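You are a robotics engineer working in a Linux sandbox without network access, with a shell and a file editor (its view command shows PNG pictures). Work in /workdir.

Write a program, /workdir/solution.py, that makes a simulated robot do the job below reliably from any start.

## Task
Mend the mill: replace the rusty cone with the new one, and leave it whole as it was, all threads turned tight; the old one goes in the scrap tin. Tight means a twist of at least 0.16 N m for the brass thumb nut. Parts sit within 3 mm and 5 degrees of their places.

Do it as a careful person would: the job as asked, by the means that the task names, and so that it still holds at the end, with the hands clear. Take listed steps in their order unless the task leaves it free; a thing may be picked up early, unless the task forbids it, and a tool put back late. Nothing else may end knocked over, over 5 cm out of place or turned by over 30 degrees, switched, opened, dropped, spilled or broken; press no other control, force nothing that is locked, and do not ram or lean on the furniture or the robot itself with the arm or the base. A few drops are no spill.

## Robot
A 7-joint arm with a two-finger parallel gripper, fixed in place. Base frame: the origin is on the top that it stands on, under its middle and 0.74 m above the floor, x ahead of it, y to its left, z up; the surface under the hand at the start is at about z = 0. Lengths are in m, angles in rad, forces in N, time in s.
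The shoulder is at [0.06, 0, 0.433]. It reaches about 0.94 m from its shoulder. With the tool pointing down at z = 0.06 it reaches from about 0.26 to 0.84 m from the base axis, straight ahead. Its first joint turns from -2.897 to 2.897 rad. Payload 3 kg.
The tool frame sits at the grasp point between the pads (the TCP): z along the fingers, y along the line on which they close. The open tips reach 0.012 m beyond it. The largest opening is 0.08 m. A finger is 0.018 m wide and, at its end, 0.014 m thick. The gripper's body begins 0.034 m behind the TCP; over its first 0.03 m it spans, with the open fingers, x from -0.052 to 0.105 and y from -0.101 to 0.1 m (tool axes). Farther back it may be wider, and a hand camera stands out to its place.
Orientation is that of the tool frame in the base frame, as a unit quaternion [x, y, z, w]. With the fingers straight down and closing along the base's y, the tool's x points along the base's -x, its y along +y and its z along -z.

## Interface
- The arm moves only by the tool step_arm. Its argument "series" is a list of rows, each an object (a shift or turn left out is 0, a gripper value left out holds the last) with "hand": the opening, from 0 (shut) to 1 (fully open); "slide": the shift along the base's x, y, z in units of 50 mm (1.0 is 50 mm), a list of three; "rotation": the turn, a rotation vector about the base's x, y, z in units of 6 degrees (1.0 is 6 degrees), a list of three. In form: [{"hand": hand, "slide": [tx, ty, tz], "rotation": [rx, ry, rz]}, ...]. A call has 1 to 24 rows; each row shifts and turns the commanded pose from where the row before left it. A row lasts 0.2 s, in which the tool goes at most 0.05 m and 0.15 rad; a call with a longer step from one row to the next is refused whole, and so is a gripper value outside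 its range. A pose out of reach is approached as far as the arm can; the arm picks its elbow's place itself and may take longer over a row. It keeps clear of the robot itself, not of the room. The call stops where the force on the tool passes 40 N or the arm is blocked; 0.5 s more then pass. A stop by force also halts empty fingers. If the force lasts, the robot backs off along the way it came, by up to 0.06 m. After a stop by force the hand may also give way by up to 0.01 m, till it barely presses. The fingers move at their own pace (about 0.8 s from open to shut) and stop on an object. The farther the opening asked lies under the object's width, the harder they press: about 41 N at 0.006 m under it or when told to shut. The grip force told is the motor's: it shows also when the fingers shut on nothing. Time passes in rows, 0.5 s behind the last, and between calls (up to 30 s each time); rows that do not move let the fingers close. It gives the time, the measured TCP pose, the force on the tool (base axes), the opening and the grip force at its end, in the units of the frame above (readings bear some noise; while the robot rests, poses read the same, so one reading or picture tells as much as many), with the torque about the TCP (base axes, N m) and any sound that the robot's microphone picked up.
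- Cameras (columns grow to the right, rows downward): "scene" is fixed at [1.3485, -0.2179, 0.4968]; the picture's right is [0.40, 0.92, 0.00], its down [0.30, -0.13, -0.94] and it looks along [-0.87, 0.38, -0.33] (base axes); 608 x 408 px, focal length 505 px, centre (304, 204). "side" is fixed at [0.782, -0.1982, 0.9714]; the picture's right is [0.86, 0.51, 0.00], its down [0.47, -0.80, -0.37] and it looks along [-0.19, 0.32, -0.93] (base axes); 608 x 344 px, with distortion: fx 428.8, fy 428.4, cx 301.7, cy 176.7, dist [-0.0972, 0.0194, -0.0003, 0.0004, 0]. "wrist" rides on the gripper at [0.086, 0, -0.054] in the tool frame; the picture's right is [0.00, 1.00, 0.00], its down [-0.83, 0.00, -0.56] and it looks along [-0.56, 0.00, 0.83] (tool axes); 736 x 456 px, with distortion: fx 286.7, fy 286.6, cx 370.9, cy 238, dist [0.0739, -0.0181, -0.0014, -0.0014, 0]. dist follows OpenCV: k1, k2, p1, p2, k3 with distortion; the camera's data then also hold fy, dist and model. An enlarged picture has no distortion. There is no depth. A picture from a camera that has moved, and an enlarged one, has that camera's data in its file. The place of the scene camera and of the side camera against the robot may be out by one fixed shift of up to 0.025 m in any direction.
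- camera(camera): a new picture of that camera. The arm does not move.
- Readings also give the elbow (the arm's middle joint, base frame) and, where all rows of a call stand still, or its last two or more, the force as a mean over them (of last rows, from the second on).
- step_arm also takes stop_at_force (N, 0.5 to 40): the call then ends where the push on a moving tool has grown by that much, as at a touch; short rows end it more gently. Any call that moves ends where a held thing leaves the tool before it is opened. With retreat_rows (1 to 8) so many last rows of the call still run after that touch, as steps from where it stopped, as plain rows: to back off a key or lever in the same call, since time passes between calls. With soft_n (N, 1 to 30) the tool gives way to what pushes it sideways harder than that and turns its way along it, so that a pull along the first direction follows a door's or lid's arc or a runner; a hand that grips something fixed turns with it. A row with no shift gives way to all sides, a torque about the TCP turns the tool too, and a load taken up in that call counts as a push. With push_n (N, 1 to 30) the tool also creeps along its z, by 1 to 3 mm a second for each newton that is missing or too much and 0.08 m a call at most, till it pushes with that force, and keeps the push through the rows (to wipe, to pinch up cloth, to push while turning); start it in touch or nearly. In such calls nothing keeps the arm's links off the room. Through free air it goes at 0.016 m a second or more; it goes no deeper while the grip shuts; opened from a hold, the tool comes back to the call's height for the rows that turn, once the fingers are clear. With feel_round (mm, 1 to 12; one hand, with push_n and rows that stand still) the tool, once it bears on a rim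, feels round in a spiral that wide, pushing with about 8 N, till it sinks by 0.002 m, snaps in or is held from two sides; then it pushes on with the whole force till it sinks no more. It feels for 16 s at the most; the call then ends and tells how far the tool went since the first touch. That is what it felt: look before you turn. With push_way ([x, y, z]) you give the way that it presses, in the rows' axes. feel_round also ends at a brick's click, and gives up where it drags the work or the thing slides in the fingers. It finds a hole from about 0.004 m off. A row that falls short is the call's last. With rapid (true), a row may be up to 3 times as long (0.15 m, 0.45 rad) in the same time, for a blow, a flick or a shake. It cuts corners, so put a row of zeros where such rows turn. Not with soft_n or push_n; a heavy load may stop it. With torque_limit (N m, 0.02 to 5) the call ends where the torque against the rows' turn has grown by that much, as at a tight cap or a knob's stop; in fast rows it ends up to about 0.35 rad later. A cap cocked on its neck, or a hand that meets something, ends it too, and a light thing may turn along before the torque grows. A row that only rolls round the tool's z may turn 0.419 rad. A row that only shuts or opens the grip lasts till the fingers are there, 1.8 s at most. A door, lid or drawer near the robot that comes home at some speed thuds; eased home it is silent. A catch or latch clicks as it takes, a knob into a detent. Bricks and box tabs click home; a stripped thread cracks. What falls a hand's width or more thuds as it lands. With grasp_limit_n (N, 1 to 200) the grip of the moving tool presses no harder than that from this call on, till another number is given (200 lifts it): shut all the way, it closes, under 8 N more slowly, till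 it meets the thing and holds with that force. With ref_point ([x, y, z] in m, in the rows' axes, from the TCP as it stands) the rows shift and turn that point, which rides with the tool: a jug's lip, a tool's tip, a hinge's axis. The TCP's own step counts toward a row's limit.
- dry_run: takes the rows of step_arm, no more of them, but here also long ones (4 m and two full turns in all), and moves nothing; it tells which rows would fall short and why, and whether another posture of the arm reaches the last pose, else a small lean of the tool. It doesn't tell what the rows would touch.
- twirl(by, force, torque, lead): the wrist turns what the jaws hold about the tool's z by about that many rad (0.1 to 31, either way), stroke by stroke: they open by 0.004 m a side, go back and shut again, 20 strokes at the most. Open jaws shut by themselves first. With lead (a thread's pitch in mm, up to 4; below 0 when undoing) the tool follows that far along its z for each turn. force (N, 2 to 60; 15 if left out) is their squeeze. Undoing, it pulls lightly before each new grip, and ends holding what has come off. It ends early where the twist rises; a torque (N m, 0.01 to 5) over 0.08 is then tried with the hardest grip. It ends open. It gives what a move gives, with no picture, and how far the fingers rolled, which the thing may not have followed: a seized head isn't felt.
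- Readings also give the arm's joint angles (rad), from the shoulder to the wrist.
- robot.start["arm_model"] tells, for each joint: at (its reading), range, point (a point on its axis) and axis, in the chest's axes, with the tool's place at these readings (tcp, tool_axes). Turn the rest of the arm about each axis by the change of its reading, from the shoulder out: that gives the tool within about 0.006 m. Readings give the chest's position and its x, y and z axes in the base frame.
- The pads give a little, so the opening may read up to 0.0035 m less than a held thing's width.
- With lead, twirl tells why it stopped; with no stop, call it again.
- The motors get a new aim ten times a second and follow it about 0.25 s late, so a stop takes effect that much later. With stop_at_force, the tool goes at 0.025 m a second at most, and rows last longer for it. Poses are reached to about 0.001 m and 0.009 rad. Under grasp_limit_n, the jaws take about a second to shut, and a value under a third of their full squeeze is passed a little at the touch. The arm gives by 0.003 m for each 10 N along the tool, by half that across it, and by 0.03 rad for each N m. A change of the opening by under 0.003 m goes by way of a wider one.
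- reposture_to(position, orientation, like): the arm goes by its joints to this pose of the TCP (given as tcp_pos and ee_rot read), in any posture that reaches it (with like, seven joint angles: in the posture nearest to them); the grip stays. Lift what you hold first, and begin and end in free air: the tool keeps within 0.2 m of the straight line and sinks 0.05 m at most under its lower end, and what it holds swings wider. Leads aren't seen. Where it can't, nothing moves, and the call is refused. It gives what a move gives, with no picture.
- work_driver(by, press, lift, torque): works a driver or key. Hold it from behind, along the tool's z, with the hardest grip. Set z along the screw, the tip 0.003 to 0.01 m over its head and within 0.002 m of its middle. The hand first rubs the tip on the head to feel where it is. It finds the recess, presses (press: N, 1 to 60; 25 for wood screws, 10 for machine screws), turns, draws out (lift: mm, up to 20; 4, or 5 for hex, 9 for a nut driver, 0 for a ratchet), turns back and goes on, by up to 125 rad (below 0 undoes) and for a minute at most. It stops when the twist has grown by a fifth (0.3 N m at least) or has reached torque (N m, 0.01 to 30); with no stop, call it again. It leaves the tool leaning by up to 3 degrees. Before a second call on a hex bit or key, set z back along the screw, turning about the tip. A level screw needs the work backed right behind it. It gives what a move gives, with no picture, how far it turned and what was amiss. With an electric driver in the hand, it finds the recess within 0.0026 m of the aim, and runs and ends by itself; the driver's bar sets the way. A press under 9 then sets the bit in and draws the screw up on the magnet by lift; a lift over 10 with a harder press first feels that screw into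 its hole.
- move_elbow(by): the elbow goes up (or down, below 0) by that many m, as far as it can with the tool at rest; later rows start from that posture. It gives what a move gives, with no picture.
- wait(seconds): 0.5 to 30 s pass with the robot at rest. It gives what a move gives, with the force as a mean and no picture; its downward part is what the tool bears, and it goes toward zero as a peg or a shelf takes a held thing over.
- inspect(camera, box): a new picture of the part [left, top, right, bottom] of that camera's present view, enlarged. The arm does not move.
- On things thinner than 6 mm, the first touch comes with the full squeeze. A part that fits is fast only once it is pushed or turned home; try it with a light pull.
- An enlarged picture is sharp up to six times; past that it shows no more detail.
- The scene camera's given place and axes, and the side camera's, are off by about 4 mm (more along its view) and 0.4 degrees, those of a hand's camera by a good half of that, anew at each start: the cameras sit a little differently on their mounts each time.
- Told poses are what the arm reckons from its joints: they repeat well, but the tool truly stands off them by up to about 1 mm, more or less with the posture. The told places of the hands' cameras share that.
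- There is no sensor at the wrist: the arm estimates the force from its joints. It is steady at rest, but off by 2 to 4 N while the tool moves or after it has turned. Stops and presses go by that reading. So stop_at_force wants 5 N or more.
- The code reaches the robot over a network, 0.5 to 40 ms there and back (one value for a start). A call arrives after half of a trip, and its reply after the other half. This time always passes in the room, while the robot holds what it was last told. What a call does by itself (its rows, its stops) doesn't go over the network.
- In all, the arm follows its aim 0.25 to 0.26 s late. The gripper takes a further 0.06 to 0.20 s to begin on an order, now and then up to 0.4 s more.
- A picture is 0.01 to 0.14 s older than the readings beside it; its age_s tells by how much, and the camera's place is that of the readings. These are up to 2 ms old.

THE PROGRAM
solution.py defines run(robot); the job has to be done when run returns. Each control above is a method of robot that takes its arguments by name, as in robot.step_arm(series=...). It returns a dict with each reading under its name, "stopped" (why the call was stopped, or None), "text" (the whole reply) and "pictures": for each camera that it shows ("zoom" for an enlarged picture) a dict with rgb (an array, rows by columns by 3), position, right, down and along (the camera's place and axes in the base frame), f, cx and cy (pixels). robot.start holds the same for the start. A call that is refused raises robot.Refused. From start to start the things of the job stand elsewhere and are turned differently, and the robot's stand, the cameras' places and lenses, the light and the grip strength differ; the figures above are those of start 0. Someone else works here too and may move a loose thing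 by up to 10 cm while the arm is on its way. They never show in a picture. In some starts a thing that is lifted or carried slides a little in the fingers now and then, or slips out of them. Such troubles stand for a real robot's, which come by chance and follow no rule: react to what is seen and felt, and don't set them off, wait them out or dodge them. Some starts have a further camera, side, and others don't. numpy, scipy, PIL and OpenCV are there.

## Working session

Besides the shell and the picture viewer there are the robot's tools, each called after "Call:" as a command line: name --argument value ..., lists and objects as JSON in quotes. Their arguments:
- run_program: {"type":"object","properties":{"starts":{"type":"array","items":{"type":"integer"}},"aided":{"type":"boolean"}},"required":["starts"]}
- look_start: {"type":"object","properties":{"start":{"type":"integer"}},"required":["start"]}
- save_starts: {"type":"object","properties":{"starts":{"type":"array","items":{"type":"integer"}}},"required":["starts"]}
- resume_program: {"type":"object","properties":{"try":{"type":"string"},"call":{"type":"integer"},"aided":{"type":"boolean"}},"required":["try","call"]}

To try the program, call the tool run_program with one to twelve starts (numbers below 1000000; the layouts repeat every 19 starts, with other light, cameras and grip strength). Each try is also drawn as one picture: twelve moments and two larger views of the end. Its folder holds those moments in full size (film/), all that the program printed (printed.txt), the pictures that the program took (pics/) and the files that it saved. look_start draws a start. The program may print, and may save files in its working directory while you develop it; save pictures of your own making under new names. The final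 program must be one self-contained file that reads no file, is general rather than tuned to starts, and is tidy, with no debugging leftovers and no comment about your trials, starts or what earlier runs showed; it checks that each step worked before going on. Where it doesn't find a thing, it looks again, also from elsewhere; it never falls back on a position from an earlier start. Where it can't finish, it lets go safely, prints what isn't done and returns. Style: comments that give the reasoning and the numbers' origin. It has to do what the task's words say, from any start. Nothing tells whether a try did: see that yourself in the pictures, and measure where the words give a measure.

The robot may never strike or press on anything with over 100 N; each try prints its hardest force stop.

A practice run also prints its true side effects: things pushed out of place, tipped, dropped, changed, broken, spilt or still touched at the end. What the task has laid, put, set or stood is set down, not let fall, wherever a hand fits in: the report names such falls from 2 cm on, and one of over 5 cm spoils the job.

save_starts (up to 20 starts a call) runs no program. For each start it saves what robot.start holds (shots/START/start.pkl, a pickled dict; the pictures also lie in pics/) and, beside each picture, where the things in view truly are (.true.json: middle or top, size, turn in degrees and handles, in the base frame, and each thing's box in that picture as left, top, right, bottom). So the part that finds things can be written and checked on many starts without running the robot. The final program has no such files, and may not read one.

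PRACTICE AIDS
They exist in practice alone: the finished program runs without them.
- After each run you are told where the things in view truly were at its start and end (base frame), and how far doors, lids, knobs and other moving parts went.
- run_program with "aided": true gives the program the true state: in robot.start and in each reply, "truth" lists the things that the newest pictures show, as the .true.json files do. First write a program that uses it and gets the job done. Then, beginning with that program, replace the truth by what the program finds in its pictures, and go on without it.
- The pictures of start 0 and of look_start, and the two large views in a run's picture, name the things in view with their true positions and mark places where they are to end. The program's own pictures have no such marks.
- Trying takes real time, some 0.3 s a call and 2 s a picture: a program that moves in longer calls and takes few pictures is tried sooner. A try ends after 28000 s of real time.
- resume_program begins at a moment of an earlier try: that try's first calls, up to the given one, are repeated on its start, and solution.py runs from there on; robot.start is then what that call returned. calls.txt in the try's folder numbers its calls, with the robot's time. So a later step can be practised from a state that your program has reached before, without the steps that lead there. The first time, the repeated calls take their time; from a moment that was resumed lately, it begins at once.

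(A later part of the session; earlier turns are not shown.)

```bash
cd /workdir && cat dev/dbg.py dev/tail.py dev/off.py dev/e10.py; cat /tmp/t1.py; ls dev runs
```

```text
import pickle, time, traceback
np.set_printoptions(precision=4, suppress=True, linewidth=170)
_log = open('log.txt', 'w')
def log(*a):
    print(*a, file=_log, flush=True)
TRUTH = {}
def note(reply):
    for t in reply.get('truth', []): TRUTH[t['name']] = t
def tr(arm, *names):
    for t in arm.reply.get('truth', []):
        if any(n in t['name'] for n in names): log('   TRUE', t['name'], t.get('centre'), t['yaw'], t.get('tilt'), t.get('foot_top_z'))
def tru(arm, name):
    return TRUTH.get(name)
def st(arm, tag=''):
    r = arm.reply
    log('%-10s' % tag, arm.p, 'yaw %.1f' % np.degrees(arm.yaw), 'F', r['ft_force'], 'gap', r['finger_gap'], 'q', np.round(arm.q, 1), 't', r['clock'], (r['stopped'] or '')[:60])
_old_read = Arm.read
_seen = {}
def _read(self, reply):
    _old_read(self, reply); note(reply)
    h = str(getattr(self.holding, 'name', self.holding))
    for t in reply.get('truth', []):
        if 'centre' not in t and 'top' not in t: continue
        c = np.array(t.get('centre', t.get('top'))); n = t['name']; yaw = t['yaw']; tilt = t.get('tilt', 0)
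        held = bool(self.holding) and n.endswith(h)
        if held:
            c = self.R.T @ (c - self.p); yaw = np.degrees(wrap(deg(yaw) - np.arctan2(-self.R[0, 1], self.R[1, 1])))
        old = _seen.get(n)
        if old is None or old[0] != held:
            _seen[n] = (held, c, yaw, tilt)
            if old is not None: log('   #', n, 'HELD' if held else 'free', np.round(c, 4), 'yaw %.0f tilt %s' % (yaw, tilt), 't', reply['clock'])
        elif np.linalg.norm(c - old[1]) > 0.0022 or (abs(wrap(deg(yaw - old[2]))) > deg(4) and 'nut' not in n) or abs(tilt - old[3]) > 3:
            log('   #', n, 'SLID' if held else 'MOVED', np.round(c, 4), 'by', np.round(c - old[1], 4), 'yaw %.0f tilt %s' % (yaw, tilt), 't', reply['clock'], 'tcp', self.p, 'gap', self.gap)
            _seen[n] = (held, c, yaw, tilt)
    return reply
Arm.read = _read


_run = run
def run(robot):
    t0 = time.time()
    try:
        _run(robot)
    except Exception:
        log(traceback.format_exc()); print('CRASH', traceback.format_exc().strip().split('\n')[-1])
    log('real', time.time() - t0)
import sys, json, glob, re, pickle, os
def src(*names):
    g = {}
    exec(compile(''.join(open('/workdir/src/%s.py' % n).read() for n in names), 'src', 'exec'), g); return g
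import numpy as np, cv2
np.set_printoptions(precision=4, suppress=True, linewidth=190)
def data(path):
    c = json.load(open(path.replace('.png', '.json'))); c['rgb'] = cv2.imread(path)[:, :, ::-1].copy(); return c
def truths(s):
    th = {}
    for f in glob.glob(f'/workdir/shots/{s%19}/pics/*.true.json'):
        for t in json.load(open(f))['things']: th[t['name']] = t
    return th
def start(s): return pickle.load(open(f'/workdir/shots/{s%19}/start.pkl', 'rb'))
def tagged(run):
    """pictures of a survey run by tag"""
    files = sorted(f for f in glob.glob(run + '/pics/*.png') if 'scene' not in f and 'side' not in f and '/000_' not in f)
    tags = [l.split()[1] for l in open(run + '/log.txt') if l.startswith('PIC')]
    out = {}
    for f, t in zip(files, tags): out.setdefault(t, []).append(f)
    return out
RUNS = sorted(glob.glob('/workdir/runs/01[789]_start*'), key=lambda r: int(r.split('start')[-1]))
def num(r): return int(r.split('start')[-1])
def sheet(tiles, cols, out='/workdir/m.png', scale=1):
    tiles = [np.clip(t, 0, 255).astype(np.uint8) if t.ndim == 3 else np.dstack([np.clip(t, 0, 255).astype(np.uint8)] * 3) for t in tiles]
    h = max(t.shape[0] for t in tiles); w = max(t.shape[1] for t in tiles)
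    tiles = [np.pad(t, ((0, h - t.shape[0] + 2), (0, w - t.shape[1] + 2), (0, 0))) for t in tiles]
    while len(tiles) % cols: tiles.append(0 * tiles[0])
    im = np.vstack([np.hstack(tiles[i:i + cols]) for i in range(0, len(tiles), cols)])[:, :, ::-1]
    if scale != 1: im = cv2.resize(im, None, fx=scale, fy=scale, interpolation=cv2.INTER_AREA if scale < 1 else cv2.INTER_LINEAR)
    cv2.imwrite(out, im)
def run(robot):
    a=Arm(robot); t0=time.time()
    T={t['name']:t for t in robot.start['truth']}
    M=at(T['brass hopper']['centre'],0); Y=deg(T['brass hopper']['yaw']); F=turn(UP*Y)
    C=at(T['new cone']['centre'],0); S=at(T['scrap']['top'],0)
    def over(P,yaw,lean=0,z=0.26):
        a.move(at(a.aim,max(z,a.aim[2]) if a.aim[2]<z else a.aim[2]),speed=0.08); a.move(at(P,z),yaw,lean); a.raise_elbow()
    def pick(P,z,gap,name):
        a.fingers(gap); a.move(at(P,z+0.02)); a.move(at(P,z),speed=0.03); a.settle(at(P,z)); a.fingers(0); a.holding=name; st(a,'pick '+name)
    def put(P,z,gap):
        a.move(at(P,z+0.007),speed=0.1); a.touch(z-0.005); st(a,'put'); a.fingers(gap)
    b=a.kin.bearing(M)
    over(M,b-1.3); a.fingers(0.04); a.move(at(M,0.1875)); a.settle(at(M,0.1875))
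    for k in range(14):
        a.fingers(0,30)
        if k==0:
            for j in range(8): a.roll(0.03); st(a,'break')
            a.roll(deg(240)-0.24,0.0008)
        else: a.roll(deg(240),0.00083)
        z=a.p[2]
        if k>=7:
            a.line(a.aim+UP*0.003,speed=0.01); st(a,'pull')
            if a.p[2]>z+0.002: break
            a.line(a.aim-UP*0.003)
        a.fingers(0.038); a.roll(-deg(240)); st(a,'stroke'); tr(a,'nut')
    a.holding='nut'
    print('real',time.time()-t0)
    PN=M+F@[0.03,-0.18,0]; PC=M+F@[-0.14,-0.19,0]; PL=M+F@[-0.17,-0.07,0]; PH=M+F@[-0.18,0.05,0]
    over(PN,Y+np.pi/2); put(PN,0.014,0.045); PN=a.p.copy()
    over(M,Y); pick(M,0.171,0.045,'crank'); over(PC,Y); put(PC,0.014,0.045); PC=a.p.copy()
    over(M,Y); pick(M,0.159,0.045,'lid'); over(PL,Y); put(PL,0.025,0.045); PL=a.p.copy()
    G=M+F@[0,-0.0425,0]; over(G,Y,deg(45)); pick(G,0.1405,0.016,'hopper')
    PH=PH+F@[-0.0425,0,0]; over(PH,Y-1.3,deg(45)); put(PH,0.0475,0.016); PH=a.p.copy()
    over(M,Y); pick(M,0.171,0.03,'cone'); over(S,Y,z=0.29); put(S,0.092,0.03)
    cy=Y+wrap(deg(T['new cone']['yaw'])-Y,np.pi/2)
    over(C,cy); pick(C,0.088,0.03,'cone'); over(M,Y,z=0.29); a.move(at(M,0.277)); a.settle(at(M,0.277)); tr(a,'new cone')
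    a.touch(0.262,6); st(a,'cone in'); a.touch(0.178,10,0.025); st(a,'cone dn'); a.touch(0.165); st(a,'cone seat'); a.fingers(0.03); tr(a,'new cone')
    over(PH,Y-1.3,deg(45)); pick(PH,0.0475,0.016,'hopper'); over(G,Y,deg(45)); tr(a,'brass hopper'); a.move(at(G,0.24)); a.touch(0.15,8,0.025); st(a,'hop dn'); a.touch(0.134); st(a,'hop seat'); a.fingers(0.016); tr(a,'brass hopper')
    over(PL,Y); pick(PL,0.025,0.045,'lid'); over(M,Y); a.move(at(M,0.2)); a.settle(at(M,0.2)); tr(a,'lid'); a.touch(0.166,6,0.01); st(a,'lid dn'); a.touch(0.152); st(a,'lid seat'); a.fingers(0.045); tr(a,'lid','new cone')
    over(PC,Y); pick(PC,0.0145,0.045,'crank'); over(M,Y); a.move(at(M,0.192)); a.settle(at(M,0.192)); tr(a,'crank'); a.touch(0.165); st(a,'crank seat'); a.fingers(0.045); tr(a,'crank','new cone')
    over(PN,Y+np.pi/2); pick(PN,0.0145,0.045,'nut'); over(M,b+2.8); a.move(at(M,0.204)); a.settle(at(M,0.204)); tr(a,'nut'); a.touch(0.19); st(a,'nut on'); tr(a,'nut')
    print('real',time.time()-t0)
import sys; sys.path.insert(0,'/workdir/dev')
from off import *
import warnings,time; warnings.simplefilter('ignore')
globals().update(src('a_head','b_arm','c_picture','d_fit','e_parts','f_eyes','g_table'))
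class A: pass
def eyes_for(f):
    d=data(f); p=Picture(d); e=Eyes.__new__(Eyes); e.error=np.zeros(6); a=A(); e.arm=a; a.gap=0.08
    Rc=np.array([[0,1,0],[-0.8285,0,-0.56],[-0.56,0,0.8285]]).T; a.R=p.axes@Rc.T; a.p=p.position-a.R@[0.0855,0,-0.0544]
    return e,d
def dev(f,err=None,gap=0.08):
    e,d=eyes_for(f); e.arm.gap=gap
    if err is not None: e.error=err
    return e.develop(d)
if __name__=='__main__':
  tiles=[]
  for r in RUNS:
    s=num(r); T=truths(s); M=at(T['brass hopper']['centre'],0); Y=deg(T['brass hopper']['yaw']); t=tagged(r)
    nut,crank,lid,hopper,old,new,tin=make_parts()
    t0=time.time(); out=''
    P=[dev(f) for f in t['start']]
    S=sightings(P,LID_EDGES[::3],P[0].position,0.55,step=0.004,z=lid.seat,cap=30); pk=peaks(*S,0.1)
    out+='lid %s %s'%(np.round((pk[0][0]-M)[:2]*1e3),np.round([S[1][np.all(S[0]==p[0],-1)][0] for p in pk[:2]],2))
    e=eyes_for(t['cal'][0])[0]; V=[dev(f) for f in t['cal']]
    m=e.calibrate(V,M+UP*nut.seat,M+UP*lid.seat); out+=' cal %s %s'%(np.round((m-M[:2])*1e3,1),np.round(e.error[:3]*1e3,1)); m=at(m,0)
    pickle.dump((e.error,m),open(r+'/cal.pkl','wb'))
    y=best_yaw([v.correct(e.error) for v in V[:3]],CRANK_ARM,m+UP*crank.seat); out+=' yaw %.1f'%np.degrees(wrap(y-Y))
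    P=[dev(f,e.error) for f in t['survey']]
    for p in (nut,crank,lid): p.foot,p.yaw=m+UP*p.seat,y
    for p in P:
        p.blank(np.vstack([ring(m,0.106),ring(m+UP*0.08,0.086),lid.outline(lid.foot,0)])); p.blank(crank.outline(crank.foot,y)); p.blank(nut.outline(nut.foot,y))
    tb=Table(m,P); t1=time.time()
    def show(S,pk,true): return ' '.join('%.2f(%d)'%(S[1][np.all(S[0]==p[0],-1)][0],1e3*np.linalg.norm((p[0]-true)[:2])) for p in pk[:3])
    S=list(sightings(P,TIN_EDGES,m,0.48,np.arange(0,np.pi,deg(10)),step=0.006,cap=20)); S[1]=S[1]*tb.lookup(tb.top,S[0]); pk=peaks(*S,0.1); out+=' tin '+show(S,pk,T['scrap']['top']); tin.foot,tin.yaw=pk[0]; t2=time.time()
    S=list(sightings(P,CONE_BORE[::2],m,0.4,step=0.002,cap=120)); S[1]=S[1]*tb.lookup(tb.top,S[0]); pk=peaks(*S,0.1); out+=' cone '+show(S,pk,T['new cone']['centre']); new.foot=pk[0][0]
    tb.update([tin,new]); print(s,out,'%.1f %.1f %.1f'%(t1-t0,t2-t1,time.time()-t2))
    im=np.nan_to_num(np.nanmean([p.sample(tb.cells) for p in P],0)); im[tb.air<0]*=[1,0.4,0.4]; im[(tb.air>0)&~tb.bare]=[0,0,255]; tiles.append(im)
  sheet(tiles,7)
dev:
base.py
dbg.py
e1.py
e10.py
e11.py
e12.py
e13.py
e14.py
e2.py
e3.py
e4.py
e5.py
e6.py
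e7.py
e8.py
e9.py
geo.py
off.py
tail.py

runs:
002_start2
003_start2
004_start2
005_start2
006_start2
007_start2
008_start2
009_start2
010_start2
011_start2
012_start1
013_start1
014_start1
015_start1
017_start2
018_start19
018_start20
018_start22
018_start23
018_start24
018_start25
018_start26
018_start27
018_start28
018_start29
018_start30
018_start31
```

View /workdir/start0/pics/000_side.png

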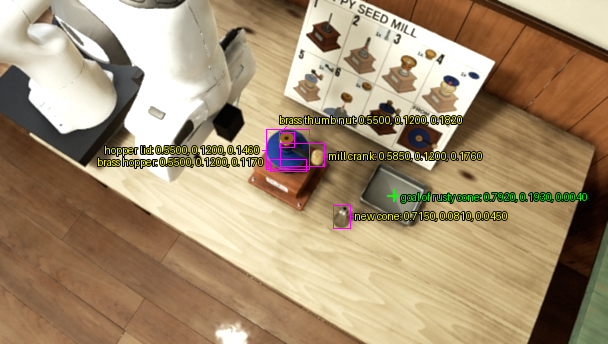

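```bash
cd /workdir && cat dev/e14.py dev/e11.py; cat shots/0/pics/000_side.true.json | head -c 3500; ls runs/010_start2/pics | head -50; cat mont.py
```

```text
def run(robot):
    a=Arm(robot); t0=time.time()
    def pic(tag):
        r=robot.camera(camera='wrist'); note(r); log('PIC',tag,a.p,a.reply['ee_rot']); return Picture(r['pictures']['wrist'])
    def zoom(P,rad,tag):
        W=np.array([736,456]); c=a.R.T@(np.array(P)-a.p)-[0.086,0,-0.054]
        x,y,z=c[1],-0.83*c[0]-0.56*c[2],-0.56*c[0]+0.83*c[2]
        u=np.array([371,238])+287*np.array([x,y])/z; h=max(38,287*rad/z); half=np.array([h*736/456,h]); u=np.clip(u,half,W-half)
        r=robot.inspect(camera='wrist',box=[int(round(v)) for v in np.r_[u-half,u+half]]); note(r); log('PIC',tag,a.p,a.reply['ee_rot'])
    b=a.kin.bearing(a.p)
    for q7 in (1.3,-0.8,-2.9):
        a.move(a.aim,b-q7); pic('start')
    note(robot.camera(camera='scene'))
    T=TRUTH
    M=at(T['brass hopper']['centre'],0); Y=deg(T['brass hopper']['yaw']); b=a.kin.bearing(M)
    for q7 in (-2.9,-0.8,1.3):
        a.move(at(M,0.42),b-q7); pic('survey')
        pass
    for q7 in (1.3,-0.8,-2.9):
        a.move(at(M,0.31),b-q7); zoom(at(M,0.15),0.06,'cal')
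    for q7 in (-2.9,-0.8,1.3):
        a.move(at(M,0.225),b-q7); zoom(at(M,0.16),0.055,'cal')
    a.move(at(M,0.3)); pic('mid')
    pass
    for k in range(2):
        C=at(T['new cone']['centre'],0); cy=deg(T['new cone']['yaw'])
        a.move(at(C,0.26)); pic('cone'); pass
        C=at(T['new cone']['centre'],0); cy=deg(T['new cone']['yaw'])
        if T['new cone']['tilt']>10: break
        if np.linalg.norm((C-M)[:2])<0.15: log('cone near mill'); zoom(at(C,0.07),0.04,'cone'); break
        # palm across the line to the mill
        want=np.arctan2(*(M-C)[1::-1]); y=want+wrap(cy-want,np.pi/2); b=a.kin.bearing(C); y=b+0.8+wrap(y-b-0.8)
        if abs(y-b-0.8)>2.1: y=b+0.8+wrap(y+np.pi-b-0.8)
        a.move(at(C,0.26),y); zoom(at(C,0.07),0.04,'cone'); a.fingers(0.03)
        a.move(at(C,0.12)); zoom(at(C,0.09),0.015,'cone')
        C=at(tru(a,'new cone')['centre'],0)
        a.move(at(C,0.088),speed=0.03); a.fingers(0); a.holding='new cone'; zoom(at(C,0.06),0.04,'held')
        try:
            a.move(at(C,0.3),speed=0.08); zoom(a.p-UP*0.03,0.04,'held'); a.move(at(M,0.3)); a.move(at(M,0.3),a.kin.bearing(M)); a.move(at(C,0.3),y); zoom(a.p-UP*0.03,0.04,'held')
            a.move(at(C,0.108),speed=0.1); a.touch(0.08); st(a,'put'); a.fingers(0.03); a.move(at(C,0.26))
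        except Dropped:
            st(a,'DROP'); log(a.reply['text'][-300:]); a.move(at(a.p,0.3)); pic('drop'); pass
    log('real',time.time()-t0)
def run(robot):
    a=Arm(robot); t0=time.time()
    M=np.array([0.5,0.12,0]); st(a,'start'); b=a.kin.bearing(M)
    for k in range(12):
        a.fingers(0,20)
        if k==0: a.line(a.aim-UP*0.001)
        ok=a.roll(-deg(240),-0.00083,pace=0.3,torque_limit=0.4); st(a,'in %d'%k); tr(a,'nut','crank')
        if not ok: print(a.reply['text']); break
        if k==0:
            a.line(a.aim+UP*0.003,speed=0.01); st(a,'pull'); a.line(a.aim-UP*0.003)
        a.fingers(0.038); a.roll(deg(240)); 
    print('real',time.time()-t0)
{"time_s": 0.0, "things": [{"name": "new cone", "centre": [0.715, 0.081, 0.045], "size": [0.035, 0.035, 0.09], "yaw": -3.0, "tilt": 0, "foot_top_z": [0.0, 0.09], "box": [333, 205, 350, 228]}, {"name": "brass hopper", "centre": [0.55, 0.12, 0.117], "size": [0.086, 0.088, 0.047], "yaw": 0.0, "tilt": 0, "foot_top_z": [0.093, 0.14], "box": [270, 159, 306, 171]}, {"name": "hopper lid", "centre": [0.55, 0.12, 0.146], "size": [0.09, 0.092, 0.023], "yaw": 0.0, "tilt": 0, "foot_top_z": [0.134, 0.157], "box": [266, 129, 309, 169]}, {"name": "mill crank", "centre": [0.585, 0.12, 0.176], "size": [0.099, 0.03, 0.038], "yaw": 0.0, "tilt": 3, "foot_top_z": [0.155, 0.197], "box": [280, 143, 324, 166]}, {"name": "brass thumb nut", "centre": [0.55, 0.12, 0.182], "size": [0.029, 0.029, 0.016], "yaw": 0.0, "tilt": 0, "foot_top_z": [0.174, 0.19], "box": [279, 132, 294, 147]}, {"name": "scrap", "top": [0.792, 0.193, 0.004], "size": [0.124, 0.104], "yaw": 0.0}]}188_wrist.json
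188_wrist.png
189_zoom.json
189_zoom.png
202_wrist.json
202_wrist.png
import sys
from PIL import Image, ImageDraw
def mont(files,out,cols=3,size=None,label=True):
    ims=[Image.open(f).convert('RGB') for f in files]
    if size is None: size=ims[0].size
    W=Image.new('RGB',(size[0]*min(cols,len(ims)),size[1]*((len(ims)+cols-1)//cols)))
    for i,im in enumerate(ims):
        im=im.resize(size,Image.LANCZOS)
        if label: ImageDraw.Draw(im).text((3,3),'/'.join(files[i].split('/')[-3::2]),fill=(255,0,0))
        W.paste(im,(size[0]*(i%cols),size[1]*(i//cols)))
    W.save(out)
if __name__=='__main__':
    out=sys.argv[1]; cols=int(sys.argv[2]); w=int(sys.argv[3]); files=sys.argv[4:]
    s=Image.open(files[0]).size
    mont(files,out,cols,(w,int(w*s[1]/s[0])))
```

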